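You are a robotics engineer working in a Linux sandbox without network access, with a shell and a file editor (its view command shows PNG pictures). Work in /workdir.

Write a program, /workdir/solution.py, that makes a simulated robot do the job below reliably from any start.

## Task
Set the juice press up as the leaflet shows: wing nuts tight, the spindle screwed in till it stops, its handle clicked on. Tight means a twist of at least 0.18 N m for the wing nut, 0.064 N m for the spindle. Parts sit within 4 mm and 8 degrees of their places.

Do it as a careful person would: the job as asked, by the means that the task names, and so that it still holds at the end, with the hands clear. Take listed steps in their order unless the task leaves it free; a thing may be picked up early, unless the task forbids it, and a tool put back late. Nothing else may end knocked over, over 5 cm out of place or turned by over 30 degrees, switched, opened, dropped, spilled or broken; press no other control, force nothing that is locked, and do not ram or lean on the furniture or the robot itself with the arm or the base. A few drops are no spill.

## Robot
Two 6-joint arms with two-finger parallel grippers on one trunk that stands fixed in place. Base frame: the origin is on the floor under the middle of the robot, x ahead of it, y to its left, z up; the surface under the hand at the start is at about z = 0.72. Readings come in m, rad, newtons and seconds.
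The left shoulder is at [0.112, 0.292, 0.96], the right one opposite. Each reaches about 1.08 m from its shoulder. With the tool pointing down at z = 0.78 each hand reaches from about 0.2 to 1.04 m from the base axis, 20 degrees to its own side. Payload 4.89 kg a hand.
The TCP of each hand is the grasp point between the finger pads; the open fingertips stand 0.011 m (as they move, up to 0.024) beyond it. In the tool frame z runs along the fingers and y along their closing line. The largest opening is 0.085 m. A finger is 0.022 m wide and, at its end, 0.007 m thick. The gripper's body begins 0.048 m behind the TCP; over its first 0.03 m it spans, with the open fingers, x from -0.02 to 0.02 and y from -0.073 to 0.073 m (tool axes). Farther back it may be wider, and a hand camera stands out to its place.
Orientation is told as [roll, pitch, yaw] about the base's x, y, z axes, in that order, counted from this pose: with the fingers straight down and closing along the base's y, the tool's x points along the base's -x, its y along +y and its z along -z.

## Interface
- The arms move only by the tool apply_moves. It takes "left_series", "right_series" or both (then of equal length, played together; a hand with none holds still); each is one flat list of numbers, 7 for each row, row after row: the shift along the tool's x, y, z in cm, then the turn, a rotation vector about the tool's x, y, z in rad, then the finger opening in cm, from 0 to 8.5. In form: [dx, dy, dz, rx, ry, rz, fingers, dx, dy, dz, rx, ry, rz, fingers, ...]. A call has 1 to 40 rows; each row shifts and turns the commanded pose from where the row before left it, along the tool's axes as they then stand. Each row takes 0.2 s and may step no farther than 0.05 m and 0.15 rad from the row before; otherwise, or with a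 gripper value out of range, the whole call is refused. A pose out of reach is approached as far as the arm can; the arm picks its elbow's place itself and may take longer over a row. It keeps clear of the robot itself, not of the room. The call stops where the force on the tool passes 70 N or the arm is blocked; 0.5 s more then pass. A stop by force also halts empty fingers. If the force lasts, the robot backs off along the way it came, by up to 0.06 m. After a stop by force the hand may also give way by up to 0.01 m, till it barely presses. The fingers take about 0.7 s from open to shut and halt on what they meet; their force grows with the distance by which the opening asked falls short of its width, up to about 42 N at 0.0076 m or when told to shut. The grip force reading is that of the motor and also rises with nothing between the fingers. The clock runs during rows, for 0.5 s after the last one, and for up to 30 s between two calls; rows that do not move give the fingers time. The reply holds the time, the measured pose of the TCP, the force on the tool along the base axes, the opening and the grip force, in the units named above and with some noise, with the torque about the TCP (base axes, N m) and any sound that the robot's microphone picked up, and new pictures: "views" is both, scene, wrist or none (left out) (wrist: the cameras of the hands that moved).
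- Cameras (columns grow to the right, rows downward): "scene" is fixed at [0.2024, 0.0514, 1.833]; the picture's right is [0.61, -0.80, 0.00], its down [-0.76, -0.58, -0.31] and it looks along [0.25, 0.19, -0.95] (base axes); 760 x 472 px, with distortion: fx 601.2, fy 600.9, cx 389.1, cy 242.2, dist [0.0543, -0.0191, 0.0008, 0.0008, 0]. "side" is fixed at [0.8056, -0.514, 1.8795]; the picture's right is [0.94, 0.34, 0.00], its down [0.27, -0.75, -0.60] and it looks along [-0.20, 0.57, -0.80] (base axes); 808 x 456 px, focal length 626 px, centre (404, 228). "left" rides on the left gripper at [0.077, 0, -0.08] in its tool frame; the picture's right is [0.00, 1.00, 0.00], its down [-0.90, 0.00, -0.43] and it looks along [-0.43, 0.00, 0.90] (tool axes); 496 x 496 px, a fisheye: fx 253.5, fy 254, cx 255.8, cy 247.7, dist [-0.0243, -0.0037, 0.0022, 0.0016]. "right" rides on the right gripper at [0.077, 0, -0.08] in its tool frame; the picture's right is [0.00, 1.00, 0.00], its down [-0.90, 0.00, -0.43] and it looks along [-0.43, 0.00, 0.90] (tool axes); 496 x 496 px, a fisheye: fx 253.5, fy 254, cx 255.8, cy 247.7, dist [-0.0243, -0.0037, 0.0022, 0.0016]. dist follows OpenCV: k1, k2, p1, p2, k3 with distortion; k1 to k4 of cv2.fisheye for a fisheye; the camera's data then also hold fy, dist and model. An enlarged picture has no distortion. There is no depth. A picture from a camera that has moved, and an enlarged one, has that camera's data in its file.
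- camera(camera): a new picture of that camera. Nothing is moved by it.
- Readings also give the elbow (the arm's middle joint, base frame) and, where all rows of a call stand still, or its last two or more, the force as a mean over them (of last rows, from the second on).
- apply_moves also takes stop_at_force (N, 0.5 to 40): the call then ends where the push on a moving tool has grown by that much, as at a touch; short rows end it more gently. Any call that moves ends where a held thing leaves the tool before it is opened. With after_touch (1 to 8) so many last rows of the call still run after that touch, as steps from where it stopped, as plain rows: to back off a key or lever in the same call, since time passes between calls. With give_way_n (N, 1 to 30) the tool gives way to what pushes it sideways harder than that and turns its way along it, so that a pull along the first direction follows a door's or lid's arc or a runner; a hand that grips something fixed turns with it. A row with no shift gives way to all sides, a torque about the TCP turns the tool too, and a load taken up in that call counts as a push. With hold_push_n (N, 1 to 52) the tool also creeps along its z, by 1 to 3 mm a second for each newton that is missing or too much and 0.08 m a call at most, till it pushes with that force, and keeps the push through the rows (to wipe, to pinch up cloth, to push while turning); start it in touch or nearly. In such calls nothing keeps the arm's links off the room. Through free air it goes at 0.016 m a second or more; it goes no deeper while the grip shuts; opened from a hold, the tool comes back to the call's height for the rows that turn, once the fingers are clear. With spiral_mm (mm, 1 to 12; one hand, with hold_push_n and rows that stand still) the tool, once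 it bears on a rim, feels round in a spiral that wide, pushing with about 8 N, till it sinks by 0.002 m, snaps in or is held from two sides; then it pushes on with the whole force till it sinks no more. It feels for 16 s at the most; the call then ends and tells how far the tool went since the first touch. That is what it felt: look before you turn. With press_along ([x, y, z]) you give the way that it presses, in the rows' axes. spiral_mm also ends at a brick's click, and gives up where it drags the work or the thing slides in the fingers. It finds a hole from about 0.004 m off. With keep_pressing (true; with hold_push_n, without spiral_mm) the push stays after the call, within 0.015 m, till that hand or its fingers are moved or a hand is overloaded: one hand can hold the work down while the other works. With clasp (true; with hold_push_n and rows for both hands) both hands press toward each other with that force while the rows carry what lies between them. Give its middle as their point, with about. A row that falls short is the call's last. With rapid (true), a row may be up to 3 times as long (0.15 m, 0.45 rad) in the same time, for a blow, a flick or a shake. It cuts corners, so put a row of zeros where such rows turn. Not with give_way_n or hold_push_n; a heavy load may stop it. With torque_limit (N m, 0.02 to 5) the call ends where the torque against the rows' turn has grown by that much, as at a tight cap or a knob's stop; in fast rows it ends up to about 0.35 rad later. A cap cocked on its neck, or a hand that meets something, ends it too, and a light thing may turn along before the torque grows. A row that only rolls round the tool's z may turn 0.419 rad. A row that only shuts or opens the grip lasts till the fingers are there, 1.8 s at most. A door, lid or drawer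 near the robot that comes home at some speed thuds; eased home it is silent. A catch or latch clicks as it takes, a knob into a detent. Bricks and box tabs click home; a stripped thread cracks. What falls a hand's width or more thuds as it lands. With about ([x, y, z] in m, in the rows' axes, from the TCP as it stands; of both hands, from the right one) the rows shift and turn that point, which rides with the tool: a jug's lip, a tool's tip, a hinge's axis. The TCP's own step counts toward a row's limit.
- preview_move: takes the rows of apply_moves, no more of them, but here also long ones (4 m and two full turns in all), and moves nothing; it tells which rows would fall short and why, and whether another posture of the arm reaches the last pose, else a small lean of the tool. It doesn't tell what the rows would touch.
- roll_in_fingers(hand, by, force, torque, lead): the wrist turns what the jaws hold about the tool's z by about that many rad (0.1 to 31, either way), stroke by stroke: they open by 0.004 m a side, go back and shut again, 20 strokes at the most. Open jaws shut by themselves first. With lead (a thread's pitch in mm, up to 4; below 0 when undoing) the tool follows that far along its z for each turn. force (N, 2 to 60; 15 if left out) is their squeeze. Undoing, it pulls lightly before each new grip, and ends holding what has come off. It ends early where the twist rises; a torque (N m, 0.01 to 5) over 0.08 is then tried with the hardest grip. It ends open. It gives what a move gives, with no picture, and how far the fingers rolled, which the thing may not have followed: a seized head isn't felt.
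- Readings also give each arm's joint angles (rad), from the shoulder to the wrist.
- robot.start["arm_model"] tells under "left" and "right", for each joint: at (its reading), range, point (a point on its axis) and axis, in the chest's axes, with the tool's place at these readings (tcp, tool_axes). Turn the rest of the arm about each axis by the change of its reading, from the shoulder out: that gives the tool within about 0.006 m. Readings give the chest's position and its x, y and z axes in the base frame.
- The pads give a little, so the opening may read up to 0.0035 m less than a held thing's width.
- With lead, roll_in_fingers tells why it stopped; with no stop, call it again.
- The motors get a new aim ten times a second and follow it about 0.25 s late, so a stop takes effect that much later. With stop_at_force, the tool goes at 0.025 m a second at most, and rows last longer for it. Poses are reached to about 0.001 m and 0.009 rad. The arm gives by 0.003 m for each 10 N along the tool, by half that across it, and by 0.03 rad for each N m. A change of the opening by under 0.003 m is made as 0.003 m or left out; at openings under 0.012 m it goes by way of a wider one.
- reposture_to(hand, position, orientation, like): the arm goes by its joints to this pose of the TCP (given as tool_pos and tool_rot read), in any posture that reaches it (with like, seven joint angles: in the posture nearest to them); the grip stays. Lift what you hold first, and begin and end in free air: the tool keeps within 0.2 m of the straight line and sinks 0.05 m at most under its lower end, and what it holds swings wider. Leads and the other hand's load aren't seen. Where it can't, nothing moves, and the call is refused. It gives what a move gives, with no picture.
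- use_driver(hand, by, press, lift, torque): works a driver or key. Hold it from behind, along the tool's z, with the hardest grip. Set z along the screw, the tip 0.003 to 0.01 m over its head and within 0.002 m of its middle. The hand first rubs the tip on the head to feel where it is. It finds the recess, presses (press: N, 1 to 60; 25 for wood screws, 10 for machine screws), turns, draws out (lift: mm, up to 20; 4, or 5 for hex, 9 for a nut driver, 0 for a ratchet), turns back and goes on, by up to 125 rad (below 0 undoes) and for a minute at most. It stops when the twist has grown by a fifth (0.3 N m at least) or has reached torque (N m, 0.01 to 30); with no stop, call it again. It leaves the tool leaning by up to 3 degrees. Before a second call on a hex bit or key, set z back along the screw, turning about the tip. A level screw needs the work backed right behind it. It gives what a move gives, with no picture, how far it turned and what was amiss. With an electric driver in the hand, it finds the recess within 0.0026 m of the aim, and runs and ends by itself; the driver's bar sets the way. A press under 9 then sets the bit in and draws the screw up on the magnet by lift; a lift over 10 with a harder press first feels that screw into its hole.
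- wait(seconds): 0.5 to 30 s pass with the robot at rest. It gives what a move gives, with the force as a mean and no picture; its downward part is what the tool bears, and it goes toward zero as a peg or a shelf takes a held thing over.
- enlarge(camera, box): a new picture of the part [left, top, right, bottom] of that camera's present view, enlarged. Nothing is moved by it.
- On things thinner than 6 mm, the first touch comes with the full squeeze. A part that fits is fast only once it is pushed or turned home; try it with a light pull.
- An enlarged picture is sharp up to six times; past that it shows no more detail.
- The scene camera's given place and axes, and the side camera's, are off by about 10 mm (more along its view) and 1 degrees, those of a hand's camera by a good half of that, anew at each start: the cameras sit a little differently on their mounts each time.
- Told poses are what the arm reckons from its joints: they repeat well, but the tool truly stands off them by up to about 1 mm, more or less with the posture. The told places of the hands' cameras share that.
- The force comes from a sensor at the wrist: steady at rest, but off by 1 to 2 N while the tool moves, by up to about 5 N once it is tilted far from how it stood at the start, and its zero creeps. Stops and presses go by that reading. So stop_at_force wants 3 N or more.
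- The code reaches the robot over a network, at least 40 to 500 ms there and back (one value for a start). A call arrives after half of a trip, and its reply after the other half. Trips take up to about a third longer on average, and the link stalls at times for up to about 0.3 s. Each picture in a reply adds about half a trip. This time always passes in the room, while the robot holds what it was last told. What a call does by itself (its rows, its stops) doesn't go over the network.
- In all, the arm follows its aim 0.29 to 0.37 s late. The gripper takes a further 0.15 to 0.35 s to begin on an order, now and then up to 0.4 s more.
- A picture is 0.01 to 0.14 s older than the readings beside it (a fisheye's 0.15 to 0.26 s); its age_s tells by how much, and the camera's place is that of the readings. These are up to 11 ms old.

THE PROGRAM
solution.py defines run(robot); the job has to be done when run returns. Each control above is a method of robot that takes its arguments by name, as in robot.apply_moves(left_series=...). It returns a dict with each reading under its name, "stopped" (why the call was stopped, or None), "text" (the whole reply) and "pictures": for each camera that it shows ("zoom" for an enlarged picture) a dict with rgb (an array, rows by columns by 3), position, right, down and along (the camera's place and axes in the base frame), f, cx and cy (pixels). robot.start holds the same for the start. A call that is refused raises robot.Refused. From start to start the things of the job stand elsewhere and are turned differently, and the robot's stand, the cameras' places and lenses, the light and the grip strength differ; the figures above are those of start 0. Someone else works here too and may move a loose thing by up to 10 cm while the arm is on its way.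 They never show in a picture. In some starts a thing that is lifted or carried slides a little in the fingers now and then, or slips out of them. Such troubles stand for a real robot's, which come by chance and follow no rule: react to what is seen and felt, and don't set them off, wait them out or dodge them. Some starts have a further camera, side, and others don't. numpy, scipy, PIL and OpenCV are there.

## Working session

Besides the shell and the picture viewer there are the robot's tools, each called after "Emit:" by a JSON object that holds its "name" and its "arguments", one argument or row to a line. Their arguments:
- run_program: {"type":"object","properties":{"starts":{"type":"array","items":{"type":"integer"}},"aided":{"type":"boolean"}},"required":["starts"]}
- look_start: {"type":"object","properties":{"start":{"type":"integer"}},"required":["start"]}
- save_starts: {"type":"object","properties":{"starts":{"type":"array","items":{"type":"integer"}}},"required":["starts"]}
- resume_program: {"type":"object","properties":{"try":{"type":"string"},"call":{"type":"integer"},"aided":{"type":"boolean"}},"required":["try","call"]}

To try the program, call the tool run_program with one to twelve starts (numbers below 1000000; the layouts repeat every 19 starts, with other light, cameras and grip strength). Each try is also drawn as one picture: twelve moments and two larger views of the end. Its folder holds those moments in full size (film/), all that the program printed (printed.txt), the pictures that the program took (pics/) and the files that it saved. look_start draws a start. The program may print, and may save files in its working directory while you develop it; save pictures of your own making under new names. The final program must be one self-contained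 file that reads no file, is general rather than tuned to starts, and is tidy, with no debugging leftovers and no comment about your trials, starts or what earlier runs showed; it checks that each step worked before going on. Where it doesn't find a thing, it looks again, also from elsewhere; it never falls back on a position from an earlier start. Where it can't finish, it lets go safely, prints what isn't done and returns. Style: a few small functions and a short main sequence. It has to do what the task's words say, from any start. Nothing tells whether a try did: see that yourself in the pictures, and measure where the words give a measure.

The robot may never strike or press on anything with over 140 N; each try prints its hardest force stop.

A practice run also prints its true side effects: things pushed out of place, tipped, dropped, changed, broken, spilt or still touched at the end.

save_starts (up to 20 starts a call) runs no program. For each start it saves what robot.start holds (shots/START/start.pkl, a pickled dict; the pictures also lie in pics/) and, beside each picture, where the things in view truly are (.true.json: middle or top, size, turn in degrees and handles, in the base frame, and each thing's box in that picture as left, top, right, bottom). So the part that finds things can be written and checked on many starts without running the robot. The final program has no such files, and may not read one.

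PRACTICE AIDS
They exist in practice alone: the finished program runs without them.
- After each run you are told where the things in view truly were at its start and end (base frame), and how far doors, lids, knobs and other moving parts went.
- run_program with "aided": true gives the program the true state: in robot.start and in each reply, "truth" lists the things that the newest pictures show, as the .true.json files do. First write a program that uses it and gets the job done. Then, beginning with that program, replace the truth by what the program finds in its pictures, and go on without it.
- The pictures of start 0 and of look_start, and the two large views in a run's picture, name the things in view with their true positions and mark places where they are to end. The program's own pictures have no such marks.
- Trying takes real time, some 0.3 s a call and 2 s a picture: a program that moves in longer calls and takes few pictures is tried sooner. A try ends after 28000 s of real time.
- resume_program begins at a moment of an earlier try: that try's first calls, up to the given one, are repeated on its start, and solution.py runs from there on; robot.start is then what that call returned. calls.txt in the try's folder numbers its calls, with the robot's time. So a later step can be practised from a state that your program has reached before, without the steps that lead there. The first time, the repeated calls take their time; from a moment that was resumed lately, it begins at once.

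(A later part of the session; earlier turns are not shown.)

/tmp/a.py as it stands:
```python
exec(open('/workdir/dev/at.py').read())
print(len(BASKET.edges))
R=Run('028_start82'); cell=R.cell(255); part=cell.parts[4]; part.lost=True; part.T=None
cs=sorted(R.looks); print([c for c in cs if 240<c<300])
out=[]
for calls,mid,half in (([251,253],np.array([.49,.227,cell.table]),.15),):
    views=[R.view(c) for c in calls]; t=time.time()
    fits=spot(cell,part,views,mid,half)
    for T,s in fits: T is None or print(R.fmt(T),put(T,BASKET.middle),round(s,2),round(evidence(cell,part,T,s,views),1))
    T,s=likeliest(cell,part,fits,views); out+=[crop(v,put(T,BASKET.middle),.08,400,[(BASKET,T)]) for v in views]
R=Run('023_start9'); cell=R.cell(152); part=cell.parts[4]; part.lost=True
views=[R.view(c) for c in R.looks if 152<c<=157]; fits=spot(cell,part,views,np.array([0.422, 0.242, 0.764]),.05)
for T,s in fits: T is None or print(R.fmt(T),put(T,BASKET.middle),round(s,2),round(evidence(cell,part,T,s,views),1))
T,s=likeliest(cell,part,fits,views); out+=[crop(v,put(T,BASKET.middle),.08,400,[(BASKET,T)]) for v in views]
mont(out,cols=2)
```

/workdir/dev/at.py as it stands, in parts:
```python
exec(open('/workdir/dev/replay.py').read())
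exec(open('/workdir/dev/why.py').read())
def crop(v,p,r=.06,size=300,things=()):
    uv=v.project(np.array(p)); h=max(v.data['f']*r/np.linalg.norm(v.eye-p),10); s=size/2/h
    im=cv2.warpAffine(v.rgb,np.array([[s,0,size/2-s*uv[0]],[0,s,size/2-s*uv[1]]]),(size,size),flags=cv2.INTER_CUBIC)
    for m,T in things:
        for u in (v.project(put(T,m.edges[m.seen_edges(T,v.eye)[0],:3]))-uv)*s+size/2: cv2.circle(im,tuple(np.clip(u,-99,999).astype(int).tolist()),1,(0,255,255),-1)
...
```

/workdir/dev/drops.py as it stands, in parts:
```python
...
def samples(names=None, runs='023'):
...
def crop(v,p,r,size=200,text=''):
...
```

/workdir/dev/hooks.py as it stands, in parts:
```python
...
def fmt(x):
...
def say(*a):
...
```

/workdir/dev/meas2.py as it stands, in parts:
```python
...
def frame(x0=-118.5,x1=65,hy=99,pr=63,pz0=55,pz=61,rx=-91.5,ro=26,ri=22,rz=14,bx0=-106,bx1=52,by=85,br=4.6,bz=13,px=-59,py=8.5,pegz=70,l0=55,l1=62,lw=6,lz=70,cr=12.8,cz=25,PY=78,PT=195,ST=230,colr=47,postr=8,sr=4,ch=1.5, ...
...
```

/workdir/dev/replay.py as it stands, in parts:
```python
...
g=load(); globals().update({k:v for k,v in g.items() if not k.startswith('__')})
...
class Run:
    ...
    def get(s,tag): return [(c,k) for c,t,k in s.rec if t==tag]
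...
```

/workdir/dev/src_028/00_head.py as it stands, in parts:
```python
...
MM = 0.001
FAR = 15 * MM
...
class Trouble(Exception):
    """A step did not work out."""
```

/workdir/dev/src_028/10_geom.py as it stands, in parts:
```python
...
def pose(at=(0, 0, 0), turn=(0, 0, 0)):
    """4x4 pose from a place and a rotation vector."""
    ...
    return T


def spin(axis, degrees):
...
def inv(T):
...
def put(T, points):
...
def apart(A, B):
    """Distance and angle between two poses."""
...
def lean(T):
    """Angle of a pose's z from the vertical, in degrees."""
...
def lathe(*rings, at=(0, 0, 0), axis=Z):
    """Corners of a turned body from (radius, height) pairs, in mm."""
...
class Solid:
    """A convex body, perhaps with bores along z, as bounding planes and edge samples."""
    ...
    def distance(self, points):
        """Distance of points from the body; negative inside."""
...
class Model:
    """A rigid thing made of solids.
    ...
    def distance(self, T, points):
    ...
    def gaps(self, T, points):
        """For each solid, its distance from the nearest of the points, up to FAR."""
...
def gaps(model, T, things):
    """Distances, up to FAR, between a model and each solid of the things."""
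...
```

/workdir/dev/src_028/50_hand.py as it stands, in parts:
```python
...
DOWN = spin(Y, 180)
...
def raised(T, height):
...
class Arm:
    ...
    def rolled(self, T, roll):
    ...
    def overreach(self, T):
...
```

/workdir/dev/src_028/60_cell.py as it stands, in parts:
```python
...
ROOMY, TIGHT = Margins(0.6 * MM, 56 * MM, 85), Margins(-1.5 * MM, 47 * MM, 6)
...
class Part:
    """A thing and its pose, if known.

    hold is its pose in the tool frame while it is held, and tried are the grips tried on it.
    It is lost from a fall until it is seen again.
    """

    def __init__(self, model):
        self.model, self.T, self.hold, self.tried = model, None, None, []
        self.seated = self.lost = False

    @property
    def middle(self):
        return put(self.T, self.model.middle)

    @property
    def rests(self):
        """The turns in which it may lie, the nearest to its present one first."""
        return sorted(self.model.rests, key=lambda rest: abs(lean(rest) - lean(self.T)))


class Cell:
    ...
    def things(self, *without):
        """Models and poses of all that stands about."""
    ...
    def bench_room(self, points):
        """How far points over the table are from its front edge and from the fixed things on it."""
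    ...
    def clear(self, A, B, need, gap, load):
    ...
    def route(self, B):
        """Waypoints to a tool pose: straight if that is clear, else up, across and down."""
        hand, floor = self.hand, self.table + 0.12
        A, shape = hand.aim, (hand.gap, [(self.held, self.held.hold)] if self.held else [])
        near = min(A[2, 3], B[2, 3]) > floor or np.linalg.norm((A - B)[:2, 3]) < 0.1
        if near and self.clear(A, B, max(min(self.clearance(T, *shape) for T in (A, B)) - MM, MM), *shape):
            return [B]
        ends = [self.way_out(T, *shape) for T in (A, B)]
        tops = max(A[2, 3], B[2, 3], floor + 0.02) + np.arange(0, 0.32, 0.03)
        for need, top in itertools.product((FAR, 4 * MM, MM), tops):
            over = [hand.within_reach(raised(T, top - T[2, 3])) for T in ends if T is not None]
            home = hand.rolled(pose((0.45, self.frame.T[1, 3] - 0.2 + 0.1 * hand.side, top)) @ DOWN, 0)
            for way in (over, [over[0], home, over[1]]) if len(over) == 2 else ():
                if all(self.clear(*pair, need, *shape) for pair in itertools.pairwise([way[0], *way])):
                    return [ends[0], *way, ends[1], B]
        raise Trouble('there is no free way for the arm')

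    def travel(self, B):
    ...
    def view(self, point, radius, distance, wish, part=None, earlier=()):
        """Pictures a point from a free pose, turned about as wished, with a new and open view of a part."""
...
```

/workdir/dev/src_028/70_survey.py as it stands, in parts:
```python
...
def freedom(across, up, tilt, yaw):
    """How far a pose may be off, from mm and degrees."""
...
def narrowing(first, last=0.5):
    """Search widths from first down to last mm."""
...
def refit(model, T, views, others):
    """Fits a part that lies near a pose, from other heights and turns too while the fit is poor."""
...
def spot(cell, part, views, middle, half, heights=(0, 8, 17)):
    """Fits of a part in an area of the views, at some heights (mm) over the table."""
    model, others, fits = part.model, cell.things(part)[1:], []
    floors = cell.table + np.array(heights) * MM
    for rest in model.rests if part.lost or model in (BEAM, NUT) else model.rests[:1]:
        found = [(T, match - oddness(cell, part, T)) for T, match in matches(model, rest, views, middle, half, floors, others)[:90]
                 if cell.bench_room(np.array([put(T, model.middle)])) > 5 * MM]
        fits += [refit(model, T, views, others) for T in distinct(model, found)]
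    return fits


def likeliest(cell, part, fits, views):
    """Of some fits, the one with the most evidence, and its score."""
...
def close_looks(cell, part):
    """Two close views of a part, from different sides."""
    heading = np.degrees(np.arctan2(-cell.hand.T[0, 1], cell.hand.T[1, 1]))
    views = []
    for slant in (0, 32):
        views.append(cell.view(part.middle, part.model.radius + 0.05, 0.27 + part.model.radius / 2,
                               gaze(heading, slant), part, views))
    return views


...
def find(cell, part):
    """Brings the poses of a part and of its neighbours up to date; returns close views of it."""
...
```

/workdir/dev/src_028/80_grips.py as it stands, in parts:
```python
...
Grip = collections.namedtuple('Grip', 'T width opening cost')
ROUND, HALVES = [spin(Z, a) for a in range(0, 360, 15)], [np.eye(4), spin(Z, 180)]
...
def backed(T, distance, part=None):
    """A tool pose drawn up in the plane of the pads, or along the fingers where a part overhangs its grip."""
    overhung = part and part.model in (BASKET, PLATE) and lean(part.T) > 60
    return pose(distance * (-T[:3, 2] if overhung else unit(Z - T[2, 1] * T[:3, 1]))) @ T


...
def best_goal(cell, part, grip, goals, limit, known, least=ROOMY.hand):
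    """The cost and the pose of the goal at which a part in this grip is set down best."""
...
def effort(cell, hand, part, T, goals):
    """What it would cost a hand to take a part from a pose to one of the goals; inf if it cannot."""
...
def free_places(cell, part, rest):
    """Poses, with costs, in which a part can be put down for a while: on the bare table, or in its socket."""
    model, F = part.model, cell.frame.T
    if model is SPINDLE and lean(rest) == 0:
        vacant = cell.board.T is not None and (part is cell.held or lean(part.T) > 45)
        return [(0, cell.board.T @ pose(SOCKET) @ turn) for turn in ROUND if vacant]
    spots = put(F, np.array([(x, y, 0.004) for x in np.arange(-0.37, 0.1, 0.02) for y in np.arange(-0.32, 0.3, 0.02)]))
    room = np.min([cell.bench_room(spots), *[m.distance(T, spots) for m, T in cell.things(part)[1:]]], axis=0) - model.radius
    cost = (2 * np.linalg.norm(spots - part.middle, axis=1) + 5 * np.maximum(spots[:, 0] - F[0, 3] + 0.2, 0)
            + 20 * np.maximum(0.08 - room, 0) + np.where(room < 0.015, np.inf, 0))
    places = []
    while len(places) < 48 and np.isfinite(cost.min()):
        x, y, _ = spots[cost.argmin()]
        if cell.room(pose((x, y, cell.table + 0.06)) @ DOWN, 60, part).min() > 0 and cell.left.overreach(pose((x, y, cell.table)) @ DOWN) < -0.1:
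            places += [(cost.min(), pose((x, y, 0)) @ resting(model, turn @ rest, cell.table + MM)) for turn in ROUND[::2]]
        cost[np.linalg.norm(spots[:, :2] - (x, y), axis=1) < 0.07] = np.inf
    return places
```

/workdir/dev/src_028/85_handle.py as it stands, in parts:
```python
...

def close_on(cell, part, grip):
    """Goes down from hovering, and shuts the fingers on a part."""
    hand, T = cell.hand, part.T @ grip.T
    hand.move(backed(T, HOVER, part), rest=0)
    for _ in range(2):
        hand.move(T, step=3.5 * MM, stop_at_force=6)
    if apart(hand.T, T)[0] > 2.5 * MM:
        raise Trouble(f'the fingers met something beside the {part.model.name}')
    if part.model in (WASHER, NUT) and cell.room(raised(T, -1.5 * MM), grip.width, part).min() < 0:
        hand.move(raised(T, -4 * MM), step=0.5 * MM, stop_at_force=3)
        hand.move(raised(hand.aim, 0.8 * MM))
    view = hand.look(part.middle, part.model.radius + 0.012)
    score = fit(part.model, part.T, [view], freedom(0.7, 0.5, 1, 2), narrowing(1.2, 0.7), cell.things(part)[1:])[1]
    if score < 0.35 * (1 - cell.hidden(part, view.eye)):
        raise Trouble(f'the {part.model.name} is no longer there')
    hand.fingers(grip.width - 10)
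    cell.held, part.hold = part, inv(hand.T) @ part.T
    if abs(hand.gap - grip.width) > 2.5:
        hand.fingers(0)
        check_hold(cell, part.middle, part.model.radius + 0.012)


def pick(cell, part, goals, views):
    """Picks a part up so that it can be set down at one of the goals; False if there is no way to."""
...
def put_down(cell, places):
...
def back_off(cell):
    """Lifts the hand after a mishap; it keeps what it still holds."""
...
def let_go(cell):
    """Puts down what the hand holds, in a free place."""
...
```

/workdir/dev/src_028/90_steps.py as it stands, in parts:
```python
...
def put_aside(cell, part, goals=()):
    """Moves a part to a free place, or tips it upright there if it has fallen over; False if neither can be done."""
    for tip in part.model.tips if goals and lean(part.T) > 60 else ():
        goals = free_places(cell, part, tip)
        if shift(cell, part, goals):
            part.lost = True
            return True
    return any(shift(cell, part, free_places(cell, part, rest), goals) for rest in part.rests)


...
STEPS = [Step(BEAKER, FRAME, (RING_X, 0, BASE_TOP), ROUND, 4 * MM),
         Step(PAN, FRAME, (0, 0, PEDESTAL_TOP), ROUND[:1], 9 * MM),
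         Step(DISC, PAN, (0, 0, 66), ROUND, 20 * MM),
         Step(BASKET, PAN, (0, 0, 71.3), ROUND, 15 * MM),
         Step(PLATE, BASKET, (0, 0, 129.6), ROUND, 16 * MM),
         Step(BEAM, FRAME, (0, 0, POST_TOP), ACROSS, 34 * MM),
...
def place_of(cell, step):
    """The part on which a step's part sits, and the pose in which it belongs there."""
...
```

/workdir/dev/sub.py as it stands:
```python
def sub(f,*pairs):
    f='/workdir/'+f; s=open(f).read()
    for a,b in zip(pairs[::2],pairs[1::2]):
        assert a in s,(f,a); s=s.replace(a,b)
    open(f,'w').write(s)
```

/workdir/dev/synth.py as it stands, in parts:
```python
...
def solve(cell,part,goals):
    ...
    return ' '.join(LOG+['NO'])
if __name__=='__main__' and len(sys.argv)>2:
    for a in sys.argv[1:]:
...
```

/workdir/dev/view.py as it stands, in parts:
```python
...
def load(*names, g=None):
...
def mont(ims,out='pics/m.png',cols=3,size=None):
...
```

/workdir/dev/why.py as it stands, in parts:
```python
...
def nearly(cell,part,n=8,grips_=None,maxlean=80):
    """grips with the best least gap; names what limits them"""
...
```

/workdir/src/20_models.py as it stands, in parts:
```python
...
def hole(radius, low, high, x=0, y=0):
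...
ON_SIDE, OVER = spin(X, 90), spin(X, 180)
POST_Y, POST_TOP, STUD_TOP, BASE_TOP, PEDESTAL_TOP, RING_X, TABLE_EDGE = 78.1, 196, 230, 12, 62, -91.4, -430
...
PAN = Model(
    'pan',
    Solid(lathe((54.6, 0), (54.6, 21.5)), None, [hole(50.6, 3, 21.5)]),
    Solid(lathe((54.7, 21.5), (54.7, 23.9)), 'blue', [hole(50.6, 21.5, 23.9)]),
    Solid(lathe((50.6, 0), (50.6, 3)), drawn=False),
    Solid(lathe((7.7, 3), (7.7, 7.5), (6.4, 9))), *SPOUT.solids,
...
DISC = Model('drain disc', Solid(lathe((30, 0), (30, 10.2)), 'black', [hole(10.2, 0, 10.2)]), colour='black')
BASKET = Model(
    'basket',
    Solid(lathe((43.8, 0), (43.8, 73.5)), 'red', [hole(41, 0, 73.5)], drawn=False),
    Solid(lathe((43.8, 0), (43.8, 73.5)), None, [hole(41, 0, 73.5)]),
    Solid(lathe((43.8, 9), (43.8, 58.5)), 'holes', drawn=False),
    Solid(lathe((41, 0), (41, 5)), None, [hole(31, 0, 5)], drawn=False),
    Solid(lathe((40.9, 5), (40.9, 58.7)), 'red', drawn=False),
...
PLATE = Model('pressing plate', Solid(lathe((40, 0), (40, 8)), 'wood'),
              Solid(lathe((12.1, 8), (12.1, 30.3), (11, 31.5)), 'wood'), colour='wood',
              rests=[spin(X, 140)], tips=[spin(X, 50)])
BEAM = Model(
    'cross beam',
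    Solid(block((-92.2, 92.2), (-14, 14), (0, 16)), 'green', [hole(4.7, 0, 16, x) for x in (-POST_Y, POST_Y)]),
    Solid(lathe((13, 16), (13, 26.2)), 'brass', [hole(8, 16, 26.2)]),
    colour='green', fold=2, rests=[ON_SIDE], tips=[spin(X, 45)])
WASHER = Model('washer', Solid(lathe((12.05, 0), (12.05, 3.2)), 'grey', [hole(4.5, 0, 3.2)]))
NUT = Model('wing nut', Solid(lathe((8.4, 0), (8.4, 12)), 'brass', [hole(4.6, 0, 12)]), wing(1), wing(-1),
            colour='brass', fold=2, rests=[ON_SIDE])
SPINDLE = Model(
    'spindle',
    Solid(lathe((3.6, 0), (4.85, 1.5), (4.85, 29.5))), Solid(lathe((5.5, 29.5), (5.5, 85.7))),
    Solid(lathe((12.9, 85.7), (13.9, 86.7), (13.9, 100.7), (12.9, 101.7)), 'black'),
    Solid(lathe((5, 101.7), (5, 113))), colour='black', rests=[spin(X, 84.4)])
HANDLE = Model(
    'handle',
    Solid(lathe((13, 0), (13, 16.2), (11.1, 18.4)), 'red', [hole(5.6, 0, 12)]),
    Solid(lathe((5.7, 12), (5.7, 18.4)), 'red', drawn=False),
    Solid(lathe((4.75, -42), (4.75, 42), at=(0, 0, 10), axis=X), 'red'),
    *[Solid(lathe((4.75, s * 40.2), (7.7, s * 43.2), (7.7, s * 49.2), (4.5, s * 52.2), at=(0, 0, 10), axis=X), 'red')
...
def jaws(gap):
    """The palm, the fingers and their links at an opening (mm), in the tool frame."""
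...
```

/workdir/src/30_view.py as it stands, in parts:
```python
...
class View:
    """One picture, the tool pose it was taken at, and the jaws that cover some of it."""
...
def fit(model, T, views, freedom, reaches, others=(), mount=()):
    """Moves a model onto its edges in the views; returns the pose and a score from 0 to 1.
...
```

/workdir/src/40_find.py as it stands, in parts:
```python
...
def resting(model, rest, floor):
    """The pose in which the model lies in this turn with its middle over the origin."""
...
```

View /workdir/pics/m.png

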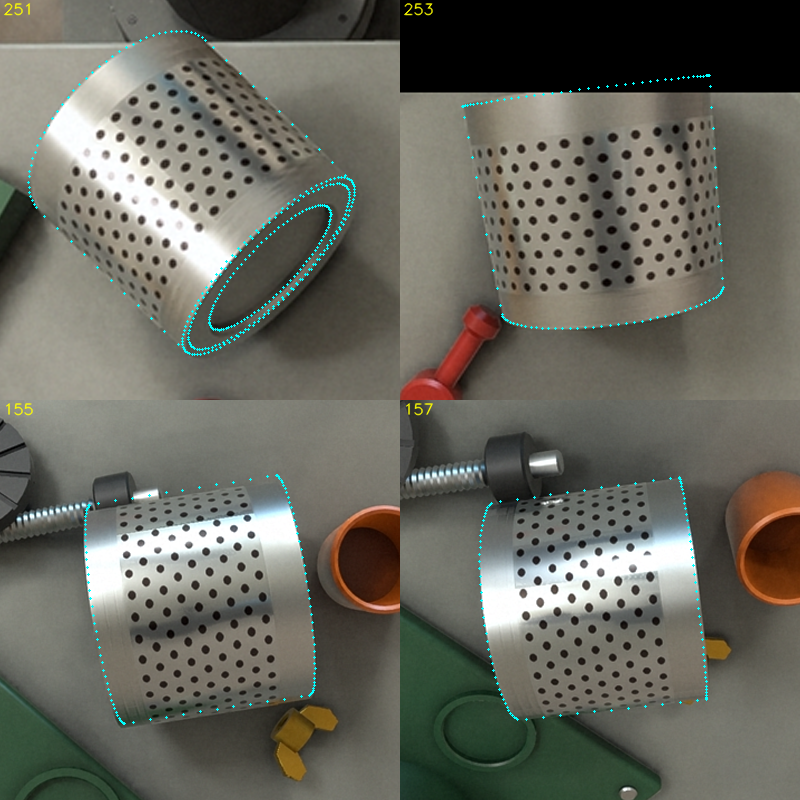

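```bash
cd /workdir && export OMP_NUM_THREADS=1 OPENBLAS_NUM_THREADS=1 && python - <<'E'
exec(open('/workdir/dev/sub.py').read())
sub('src/20_models.py', "'red', [hole(41, 0, 73.5)], drawn=False)", "'red', [hole(41, 20, 73.5)], drawn=False)", "None, [hole(41, 0, 73.5)])", "None, [hole(41, 20, 73.5)])",
"Solid(lathe((41, 0), (41, 5)), None, [hole(31, 0, 5)], drawn=False)", "Solid(lathe((42, 0), (42, 5)), None, [hole(31, 0, 5)], drawn=False)")
E
python /tmp/a.py | awk '$7>0.4 || $8>0.4' ; cat > /tmp/b.py <<'E'
exec(open('/workdir/dev/at.py').read())
OLD=Model('basket',Solid(lathe((43.8, 0), (43.8, 73.5)), 'red', [hole(41, 0, 73.5)], drawn=False),Solid(lathe((43.9, 0), (43.9, 0.3))), Solid(lathe((40.9, 0), (40.9, 58.7)), 'red', drawn=False),colour='red', rests=[ON_SIDE])
M={m.name:m for m in g.values() if isinstance(m,Model)}
class L: pass
res=collections.defaultdict(list)
for i,(s,T,vs,o) in enumerate(pickle.load(open('/tmp/up.pkl','rb'))):
    views=[]
    for data,e,t,m,c in vs:
        l=L(); l.error,l.table,l.mount=e,t,m; views.append(View(data,l,18 if i%3==0 else 4 if i%3==1 else 12))
    o=[(M[n],A) for n,A in o]
    if i%3==0: views[0].cover=[(jaws(85),views[0].tool)]; views[1].cover=[(jaws(85),views[1].tool)]
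    r=[refit(m,T,views,o) if i%3==0 else fit(m,T,views,freedom(1,1,2,2),narrowing(2),o) for m in (OLD,BASKET)]
    top=np.array([0,0,.0735])
    res[i%3].append([r[0][1],r[1][1],*(put(r[1][0],top)-put(r[0][0],top))*1e3,lean(r[0][0]),lean(r[1][0]),(r[0][0][2,3]-.72)*1e3,(r[1][0][2,3]-.72)*1e3])
for k,v in res.items(): v=np.array(v); print(k,'mean',v.mean(0).round(2),'\n  sd',v.std(0).round(2),'\n  min',v.min(0).round(2),'\n  max',v.max(0).round(2))
E
python /tmp/b.py
```

```text
[242, 247, 249, 251, 253, 255, 257, 259, 261, 263, 265, 267, 269, 271, 273, 275, 277, 279, 281, 283, 285, 287, 289, 291, 293, 295, 297, 299]
<-123.6,-123.3,33.1 l27.7 y2> [0.653 0.072 0.785] 0.42 2.2
<-375.0,-84.9,47.7 l91.6 y136> [0.426 0.153 0.767] 0.44 6.0
<-323.9,-32.2,45.1 l88.0 y-44> [0.426 0.153 0.766] 0.53 7.5
<-207.0,-28.4,-6.0 l8.9 y2> [0.421 0.238 0.75 ] 0.18 -7.4
<-177.0,-44.5,47.7 l89.2 y-130> [0.419 0.241 0.768] 0.51 7.1
<-235.0,3.2,51.2 l93.7 y50> [0.418 0.242 0.769] 0.49 7.5
<-167.5,17.7,56.9 l116.6 y-40> [0.436 0.254 0.76 ] 0.24 -6.2
0 mean [ 0.67  0.65 -0.04  0.04  0.15  0.21  0.22  0.08  0.22] 
  sd [0.04 0.03 0.04 0.04 0.07 0.18 0.12 0.21 0.24] 
  min [ 0.6   0.59 -0.12 -0.05  0.05  0.02  0.03 -0.28 -0.12] 
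  max [0.73 0.69 0.03 0.12 0.27 0.81 0.54 0.49 0.7 ]
1 mean [ 0.02  0.02  0.    0.   -0.    0.18  0.18 -0.15 -0.16] 
  sd [0.08 0.08 0.01 0.02 0.01 0.56 0.55 0.44 0.44] 
  min [ 0.    0.    0.    0.   -0.03  0.    0.   -0.93 -0.93] 
  max [0.35 0.36 0.03 0.08 0.   2.26 2.26 0.93 0.93]
2 mean [ 0.88  0.76 -0.08  0.01  0.11  0.33  0.41 71.29 71.4 ] 
  sd [0.03 0.03 0.11 0.08 0.08 0.09 0.14 0.35 0.38] 
  min [ 0.82  0.7  -0.19 -0.08 -0.14  0.16  0.05 70.69 70.67] 
  max [ 0.96  0.81  0.36  0.29  0.19  0.53  0.62 71.87 72.02]
```

```bash
cd /workdir && export OMP_NUM_THREADS=1 OPENBLAS_NUM_THREADS=1 && grep -h -A6 '"press basket"' shots/0/pics/*scene*.true.json | head -12 | tr -d '\n' | cut -c1-400; echo; grep -h "DROPPED washer" -A14 runs/02[256]*/notes.txt | grep "DROPPED\|find washer\|washer was not" | cut -c1-80 | head -40; cat > /tmp/a.py <<'E'
exec(open('/workdir/dev/drops.py').read())
out=[]
for s,R,cell,part,last,t,wide,close in samples(['washer','basket']):
    if t['tilt']>80 and (part.model is WASHER and t['tilt']<100 or t['tilt']>170 and part.model is BASKET):
        print(s,t['centre'],t['tilt'],t['yaw'],t.get('size'),len(wide),len(close))
        out+=[crop(v,t['centre'],.06,300,s) for v in (wide+close)[:4]]
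mont(out,cols=4)
E
python /tmp/a.py
```

```text
{"time_s": 0.0, "things": [{"name": "juice beaker", "centre": [0.422, 0.456, 0.741], "size": [0.044, 0.043, 0.042], "yaw": -54.0, "tilt": 0, "foot_top_z": [0.72, 0.762], "box": [285, 204, 310, 232]}, {"name": "juice pan", "centre": [0.624, 0.44, 0.732], "size": [0.107, 0.134, 0.024], "yaw": 19.0, "tilt": 0, "foot_top_z": [0.72, 0.744], "box": [334, 122, 400, 175]}, {"name": "drain disc", "centre":

[377 757s]    DROPPED washer <-65.2,-85.0,274.7 l0.7 y45> 13 22 thud
[394 787s]   find washer <-130.5,-179.1,16.8 l0.6 y-0> 0.743
[422 837s]   find washer <-82.6,-133.1,5.2 l20.1 y0> 0.661
[482 997s]    DROPPED washer <-65.0,-83.5,274.8 l0.8 y45> 13 22 thud
[519 1066s]   find washer <-191.2,-144.8,0.1 l0.0 y0> 0.538 cpu 8s
[541 1109s]   find washer <-132.3,-179.6,17.3 l1.0 y-0> 0.754
[321 667s]    DROPPED washer <-130.0,-179.8,155.7 l0.6 y-0> 4 22 None
[338 694s]   find washer <-129.8,-244.6,16.9 l0.6 y-0> 0.76
[374 761s]   find washer <-129.7,-179.8,16.7 l0.8 y0> 0.749
[176 385s]    DROPPED washer <-0.8,78.1,274.2 l0.1 y105> 21 24 thud
[307 630s]     search TROUBLE the washer was not found
[369 736s]   find washer <-14.5,23.4,136.9 l0.8 y-0> 0.917 cpu 16s
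[175 356s]    DROPPED washer <-119.2,-157.6,274.1 l0.5 y7> 8 22 thud
[185 381s]   find washer <-132.3,-179.9,17.2 l0.8 y-0> 0.624
[211 434s]   find washer <-131.4,-245.3,17.1 l0.7 y0> 0.774
[227 588s]    DROPPED washer <-129.1,-179.7,274.1 l0.9 y0> 7 22 thud
[237 618s]   find washer <-127.7,-180.9,17.6 l0.6 y-0> 0.774
[259 669s]   find washer <-129.8,-244.6,16.3 l0.5 y0> 0.758
[220 534s]    DROPPED washer <-97.2,-203.0,274.2 l0.3 y-23> 10 22 thud
[230 564s]   find washer <-111.7,-220.7,8.0 l0.0 y-0> 0.776
[238 517s]    DROPPED washer <-101.8,-123.2,274.4 l0.6 y23> 10 24 thud
[256 575s]   find washer <-127.6,-171.6,17.4 l0.6 y-0> 0.735
[278 617s]   find washer <-129.9,-244.5,17.3 l0.1 y0> 0.788
[223 551s]    DROPPED washer <-0.5,79.5,243.9 l0.3 y60> 16 18 thud
[325 1049s]     search TROUBLE the washer was not found
[407 1476s]     search TROUBLE the washer was not found
[505 1997s]     search TROUBLE the washer was not found
[579 2374s]     search TROUBLE the washer was not found
[661 2802s]     search TROUBLE the washer was not found
0 [0.326, 0.35, 0.757] 180 -19.0 [0.086, 0.086, 0.075] 2 2
1 [0.614, 0.372, 0.794] 90 -117.0 [0.023, 0.023, 0.003] 2 2
12 [0.536, 0.144, 0.74] 90 -93.0 [0.023, 0.023, 0.003] 2 2
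```

View /workdir/pics/m.png

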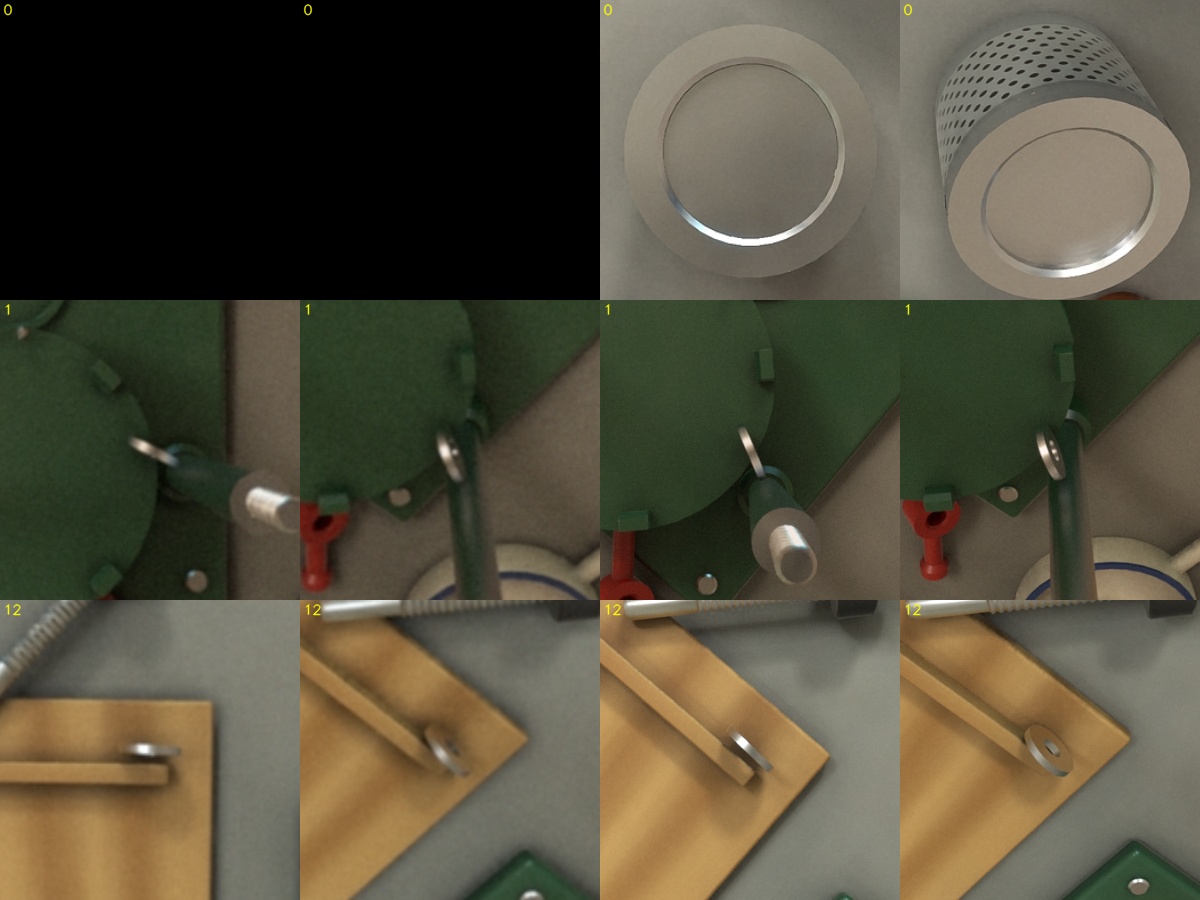

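```bash
cd /workdir && export OMP_NUM_THREADS=1 OPENBLAS_NUM_THREADS=1
python - <<'E'
exec(open('/workdir/dev/sub.py').read())
sub('src/70_survey.py', "    for rest in model.rests if part.lost or model in (BEAM, NUT) else model.rests[:1]:\n",
"    for rest in model.rests if part.lost or part.fallen or model in (BEAM, NUT) else model.rests[:1]:\n",
'''    """Two close views of a part, from different sides."""
    heading = np.degrees(np.arctan2(-cell.hand.T[0, 1], cell.hand.T[1, 1]))
    views = []
''', '''    """Two close views of a part, from different sides; a fallen basket is looked into, to tell its ends apart."""
    x, y, _ = -part.T[:3, 2] if part.model is BASKET and part.fallen else np.cross(cell.hand.T[:3, 1], Z)
    heading, views = np.degrees(np.arctan2(y, x)), []
''')
sub('src/60_cell.py', '''    @property
    def rests(self):''', '''    @property
    def fallen(self):
        return self.T is not None and lean(self.T) > 60

    @property
    def rests(self):''',
'''            home = hand.rolled(pose((0.45, self.frame.T[1, 3] - 0.2 + 0.1 * hand.side, top)) @ DOWN, 0)
            for way in (over, [over[0], home, over[1]]) if len(over) == 2 else ():
                if all(self.clear(*pair, need, *shape) for pair in itertools.pairwise([way[0], *way])):
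                    return [ends[0], *way, ends[1], B]
        raise Trouble('there is no free way for the arm')
''', '''            for way, last_need in self.crossings(*over, need) if len(over) == 2 else ():
                needs = [need] * (len(way) - 1) + [last_need]
                if all(self.clear(*leg, least, *shape) for leg, least in zip(itertools.pairwise([way[0], *way]), needs)):
                    return [ends[0], *way, ends[1], B]
        raise Trouble('there is no free way for the arm')

    def crossings(self, A, B, need):
        """Level ways between two poses, with the gap for their last leg: straight, in between the posts, or round."""
        yield [A, B], need
        if self.held and np.linalg.norm((B @ self.held.hold - self.frame.T)[:2, 3]) < 0.01:
            yield [A, pose(-0.16 * self.frame.T[:3, 0]) @ B, B], min(need, 10 * MM)
        home = pose((0.45, self.frame.T[1, 3] - 0.2 + 0.1 * self.hand.side, A[2, 3])) @ DOWN
        yield [A, self.hand.rolled(home, 0), B], need
''')
sub('src/80_grips.py', "(BASKET, PLATE) and lean(part.T) > 60", "(BASKET, PLATE) and part.fallen",
"(part is cell.held or lean(part.T) > 45)", "(part is cell.held or part.fallen)",
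'''    room = np.min([cell.bench_room(spots), *[m.distance(T, spots) for m, T in cell.things(part)[1:]]], axis=0) - model.radius
    cost = (2 * np.linalg.norm(spots - part.middle, axis=1) + 5 * np.maximum(spots[:, 0] - F[0, 3] + 0.2, 0)
            + 20 * np.maximum(0.08 - room, 0) + np.where(room < 0.015, np.inf, 0))
    places = []
    while len(places) < 48 and np.isfinite(cost.min()):
        x, y, _ = spots[cost.argmin()]
        if cell.room(pose((x, y, cell.table + 0.06)) @ DOWN, 60, part).min() > 0 and cell.left.overreach(pose((x, y, cell.table)) @ DOWN) < -0.1:
            places += [(cost.min(), pose((x, y, 0)) @ resting(model, turn @ rest, cell.table + MM)) for turn in ROUND[::2]]
        cost[np.linalg.norm(spots[:, :2] - (x, y), axis=1) < 0.07] = np.inf
    return places
''', '''    others, places = cell.things(part)[1:], []
    room = np.min([cell.bench_room(spots), *[other.distance(T, spots) for other, T in others]], axis=0)
    cost = (2 * np.linalg.norm(spots - part.middle, axis=1) + 5 * np.maximum(spots[:, 0] - F[0, 3] + 0.2, 0)
            + 20 * np.maximum(0.08 + model.radius - room, 0) + np.where(room < min(model.radius, 0.055) + FAR, np.inf, 0))
    while len(places) < 48 and np.isfinite(cost.min()):
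        at = pose(spots[cost.argmin()] * [1, 1, 0])
        tool = raised(at, cell.table) @ DOWN
        usable = cell.left.overreach(tool) < -0.1 and cell.room(raised(tool, 0.06), 60, part).min() > 0
        poses = [at @ resting(model, turn @ rest, cell.table + MM) for turn in ROUND[::2] if usable]
        places += [(cost.min(), T) for T in poses
                   if min(cell.bench_room(put(T, model.corners)).min(), *gaps(model, T, others)) >= FAR]
        cost[np.linalg.norm(spots[:, :2] - at[:2, 3], axis=1) < (0.07 if usable else 0.01)] = np.inf
    return places
''')
sub('src/90_steps.py', "if goals and lean(part.T) > 60 else ()", "if goals and part.fallen else ()")
E
cat > /tmp/a.py <<'E'
exec(open('/workdir/dev/synth.py').read().replace("if __name__=='__main__' and","if 0 and"))
R=Run('028_start94'); cell=R.cell(80,True); p=cell.parts[3]; step=STEPS[1]
place=place_of(cell,step)[1]; t=time.time()
print(solve(cell,p,[(0,raised(place,step.rise)@u) for u in step.turns]),R.fmt(p.T),time.time()-t)
R=Run('028_start82'); cell=R.cell(255); p=cell.parts[4]; p.lost=True; p.T=None
views=[R.view(c) for c in (251,253)]; p.T=likeliest(cell,p,spot(cell,p,views,np.array([.49,.227,cell.table]),.15),views)[0]; p.lost=False; step=STEPS[3]
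place=place_of(cell,step)[1]; t=time.time()
print(solve(cell,p,[(0,raised(place,step.rise)@u) for u in step.turns]),R.fmt(p.T),time.time()-t)
print('\n'.join(nearly(cell,p,6)))
# routes
import re
for d in sorted(glob.glob('/workdir/runs/028_*')):
    R=Run(d.split('/')[-1]); o=[]; t=time.time()
    cs=[c for c,k in R.get('close_on')]
    for c in cs:
        c2=min(x for x in R.looks if x>c); 
        cell=R.cell(c2,True); part=cell.held
        if part is None or part.model not in (PAN,DISC,BASKET,PLATE,SPINDLE,BEAM,HANDLE): continue
        step=[s for s in STEPS if s.model is part.model][0]; place=place_of(cell,step)[1]; goals=[(0,raised(place,step.rise)@u) for u in step.turns]
        held=Grip(inv(part.hold),cell.hand.gap+1,None,0); goal=best_goal(cell,part,held,goals,np.inf,{},TIGHT.hand)[1]
        if goal is None: continue
        try: way=cell.route(raised(goal,step.entry+.014)@held.T)
        except Trouble: o.append('NOWAY'); continue
        o.append(f"{part.model.name.split()[-1][:4]}:{max((T@part.hold)[2,3] for T in way)*1e3-720:.0f}/{len(way)}")
    print(d[-2:],*o,round(time.time()-t))
E
python /tmp/a.py; python dev/synth.py 4,0,24,1 3,0,24,1 | cut -c1-700
```

```text
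l:pan>65(w10.4 44/70) direct(w4) <-250.0,20.0,-0.0 l0.0 y180> 3.7924904823303223
direct(w5) <-323.9,-32.2,45.1 l88.0 y-44> 1.7159624099731445
w5 c1.1 lean73/60 self:0.9 beam#0@0:15.0 beam#0@20:15.0
w5 c1.1 lean61/60 self:0.9 beam#0@0:15.0 beam#0@20:15.0
w5 c1.1 lean49/60 self:0.9 beam#0@0:15.0 beam#0@20:15.0
w5 c1.1 lean38/60 self:0.9 beam#0@20:10.5 beam#0@4:10.5
w5 c1.1 lean38/60 self:0.9 beam#0@0:15.0 beam#0@20:15.0
w5 c1.1 lean33/60 self:0.9 beam#0@0:15.0 beam#0@20:15.0
80 pan:255/5 disc:179/6 bask:100/6 plat:159/6 beam:246/6 spin:236/6 spin:236/6 hand:291/6 6
81 pan:259/5 disc:149/6 bask:100/6 plat:160/6 beam:244/6 spin:236/6 hand:290/6 4
82 pan:259/5 pan:259/5 beam:274/5 disc:149/6 bask:165/6 3
83 pan:259/5 disc:150/5 bask:100/6 plat:159/6 beam:274/5 spin:236/6 hand:290/6 4
84 pan:258/5 pan:259/5 disc:148/6 bask:129/6 bask:99/6 bask:99/6 bask:99/6 plat:159/6 beam:243/6 spin:236/6 hand:290/6 6
85 pan:260/5 disc:149/6 bask:100/6 plat:159/6 beam:244/6 spin:236/6 hand:290/6 4
86 pan:225/6 disc:179/6 bask:130/6 plat:159/6 beam:275/5 spin:236/6 hand:290/6 4
87 pan:259/5 disc:149/6 bask:99/6 plat:159/6 beam:243/6 spin:236/6 hand:321/5 4
88 pan:255/5 disc:150/6 bask:100/6 plat:160/6 beam:274/5 beam:274/5 spin:237/6 hand:291/6 4
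94 pan:259/5 1
basket [1] 4 <-152.5,7.0,43.9 l90.0 y-141> [0.624 0.212] NO
basket [1] 6 <-174.2,294.8,43.9 l90.0 y119> [0.874 0.212] NO
basket [1] 9 <-220.0,322.0,43.9 l90.0 y-102> [0.674 0.213] NO
basket [1] 14 <-162.5,194.8,43.9 l90.0 y-129> [0.775 0.262] NO
basket [1] 20 <-168.9,132.1,43.9 l90.0 y147> [0.625 0.262] NO
basket [1] 22 <-298.6,149.4,43.9 l90.0 y165> [0.776 0.211] NO
== basket [1] {'direct(w5)': 17, 'NO': 6, 'r:basket>90(w5) direct(w5)': 1} 172
pan [1] 4 <97.0,245.9,23.9 l180.0 y172> [0.624 0.212] NO
pan [1] 6 <9.1,227.4,23.9 l180.0 y-5> [0.874 0.212] NO
pan [1] 7 <14.0,242.3,23.9 l180.0 y-134> [0.676 0.212] NO
pan [1] 9 <66.4,250.6,23.9 l180.0 y-102> [0.674 0.213] NO
pan [1] 14 <-34.3,227.4,23.9 l180.0 y-96> [0.775 0.262] NO
pan [1] 16 <23.1,241.9,23.9 l180.0 y-136> [0.874 0.212] NO
== pan [1] {'l:pan>180(w10.4) l:pan>65(w10.4) direct(w4)': 8, 'l:pan>180(w10.4) l:pan>45(w10.4) direct(w4)': 8, 'NO': 6, 'l:pan>180(w10.4) l:pan>45(w10.4) brush direct(w4)': 1, 'l:pan>180(w10.4) r:pan>45(w10.4) direct(w4)': 1} 192
```

```bash
cd /workdir && export OMP_NUM_THREADS=1 OPENBLAS_NUM_THREADS=1 && python - <<'E'
exec(open('/workdir/dev/sub.py').read())
sub('src/60_cell.py', '''            yield [A, pose(-0.16 * self.frame.T[:3, 0]) @ B, B], min(need, 10 * MM)
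''', '''            front = pose(-0.16 * self.frame.T[:3, 0]) @ B
            for corners in ([], [pose(X * (front - A)[0, 3]) @ A]):
                yield [A, *corners, front, B], min(need, 10 * MM)
''')
E
sed -i '2,10d' /tmp/a.py; head -3 /tmp/a.py; python /tmp/a.py
```

```text
exec(open('/workdir/dev/synth.py').read().replace("if __name__=='__main__' and","if 0 and"))
import re
for d in sorted(glob.glob('/workdir/runs/028_*')):
80 pan:105/7 disc:179/6 bask:100/6 plat:159/6 beam:246/6 spin:236/6 spin:236/6 hand:291/6 5
81 pan:139/7 disc:149/6 bask:100/6 plat:160/6 beam:244/6 spin:236/6 hand:290/6 4
82 pan:139/7 pan:139/7 beam:244/7 disc:149/6 bask:165/6 3
83 pan:139/7 disc:150/5 bask:100/6 plat:159/6 beam:274/5 spin:236/6 hand:290/6 3
84 pan:138/7 pan:259/5 disc:148/6 bask:129/6 bask:99/6 bask:99/6 bask:99/6 plat:159/6 beam:243/6 spin:236/6 hand:290/6 6
85 pan:170/7 disc:149/6 bask:100/6 plat:159/6 beam:244/6 spin:236/6 hand:290/6 4
86 pan:225/6 disc:179/6 bask:130/6 plat:159/6 beam:275/5 spin:236/6 hand:290/6 5
87 pan:139/7 disc:149/6 bask:99/6 plat:159/6 beam:243/6 spin:236/6 hand:321/5 4
88 pan:135/7 disc:150/6 bask:100/6 plat:160/6 beam:274/5 beam:274/5 spin:237/6 hand:291/6 4
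94 pan:139/7 1
```

```bash
cd /workdir && export OMP_NUM_THREADS=1 OPENBLAS_NUM_THREADS=1 && python - <<'E'
exec(open('/workdir/dev/sub.py').read())
sub('src/60_cell.py', '''        if self.held and np.linalg.norm((B @ self.held.hold - self.frame.T)[:2, 3]) < 0.01:
''', '''        x, y, z = (B @ self.held.hold - self.frame.T)[:3, 3] if self.held else Z
        if np.hypot(x, y) < 0.01 and z < POST_TOP * MM:
''')
E
cat > dev/tumble.py <<'E'
# ======== parts are tumbled on purpose first (testing only)
_survey = survey
def survey(cell):
    _survey(cell)
    seed = int(abs(cell.hand.robot.start['left_tool_pos'][0]) * 1e4); rng = np.random.default_rng(seed)
    for part, rests in ((cell.parts[4], [ON_SIDE]), (cell.parts[3], [spin(Y, 115), spin(Y, -115), spin(X, 115), spin(X, -115)])):
        if rng.random() < SKIP[part.model]: continue
        try:
            for i in rng.permutation(len(rests)):
                places = [(rng.random() * 6, T) for c, T in free_places(cell, part, rests[i])]
                if places and effort(cell, cell.left, part, part.T, places) < np.inf and pick(cell, part, places, find(cell, part)):
                    put_down(cell, places); part.lost = True; part.tried = []; say('TUMBLED', part, part.T); break
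            else: say('NOT TUMBLED', part)
        except Trouble as e:
            say('TUMBLE FAILED', part, e); back_off(cell); let_go(cell)
SKIP = {BASKET: 0.0, PAN: 0.3}
del STEPS[5:]
E
python dev/build.py dev/hooks.py dev/tumble.py dev/full.py; python dev/lint.py | grep undefined
```

```text
1932 lines
```

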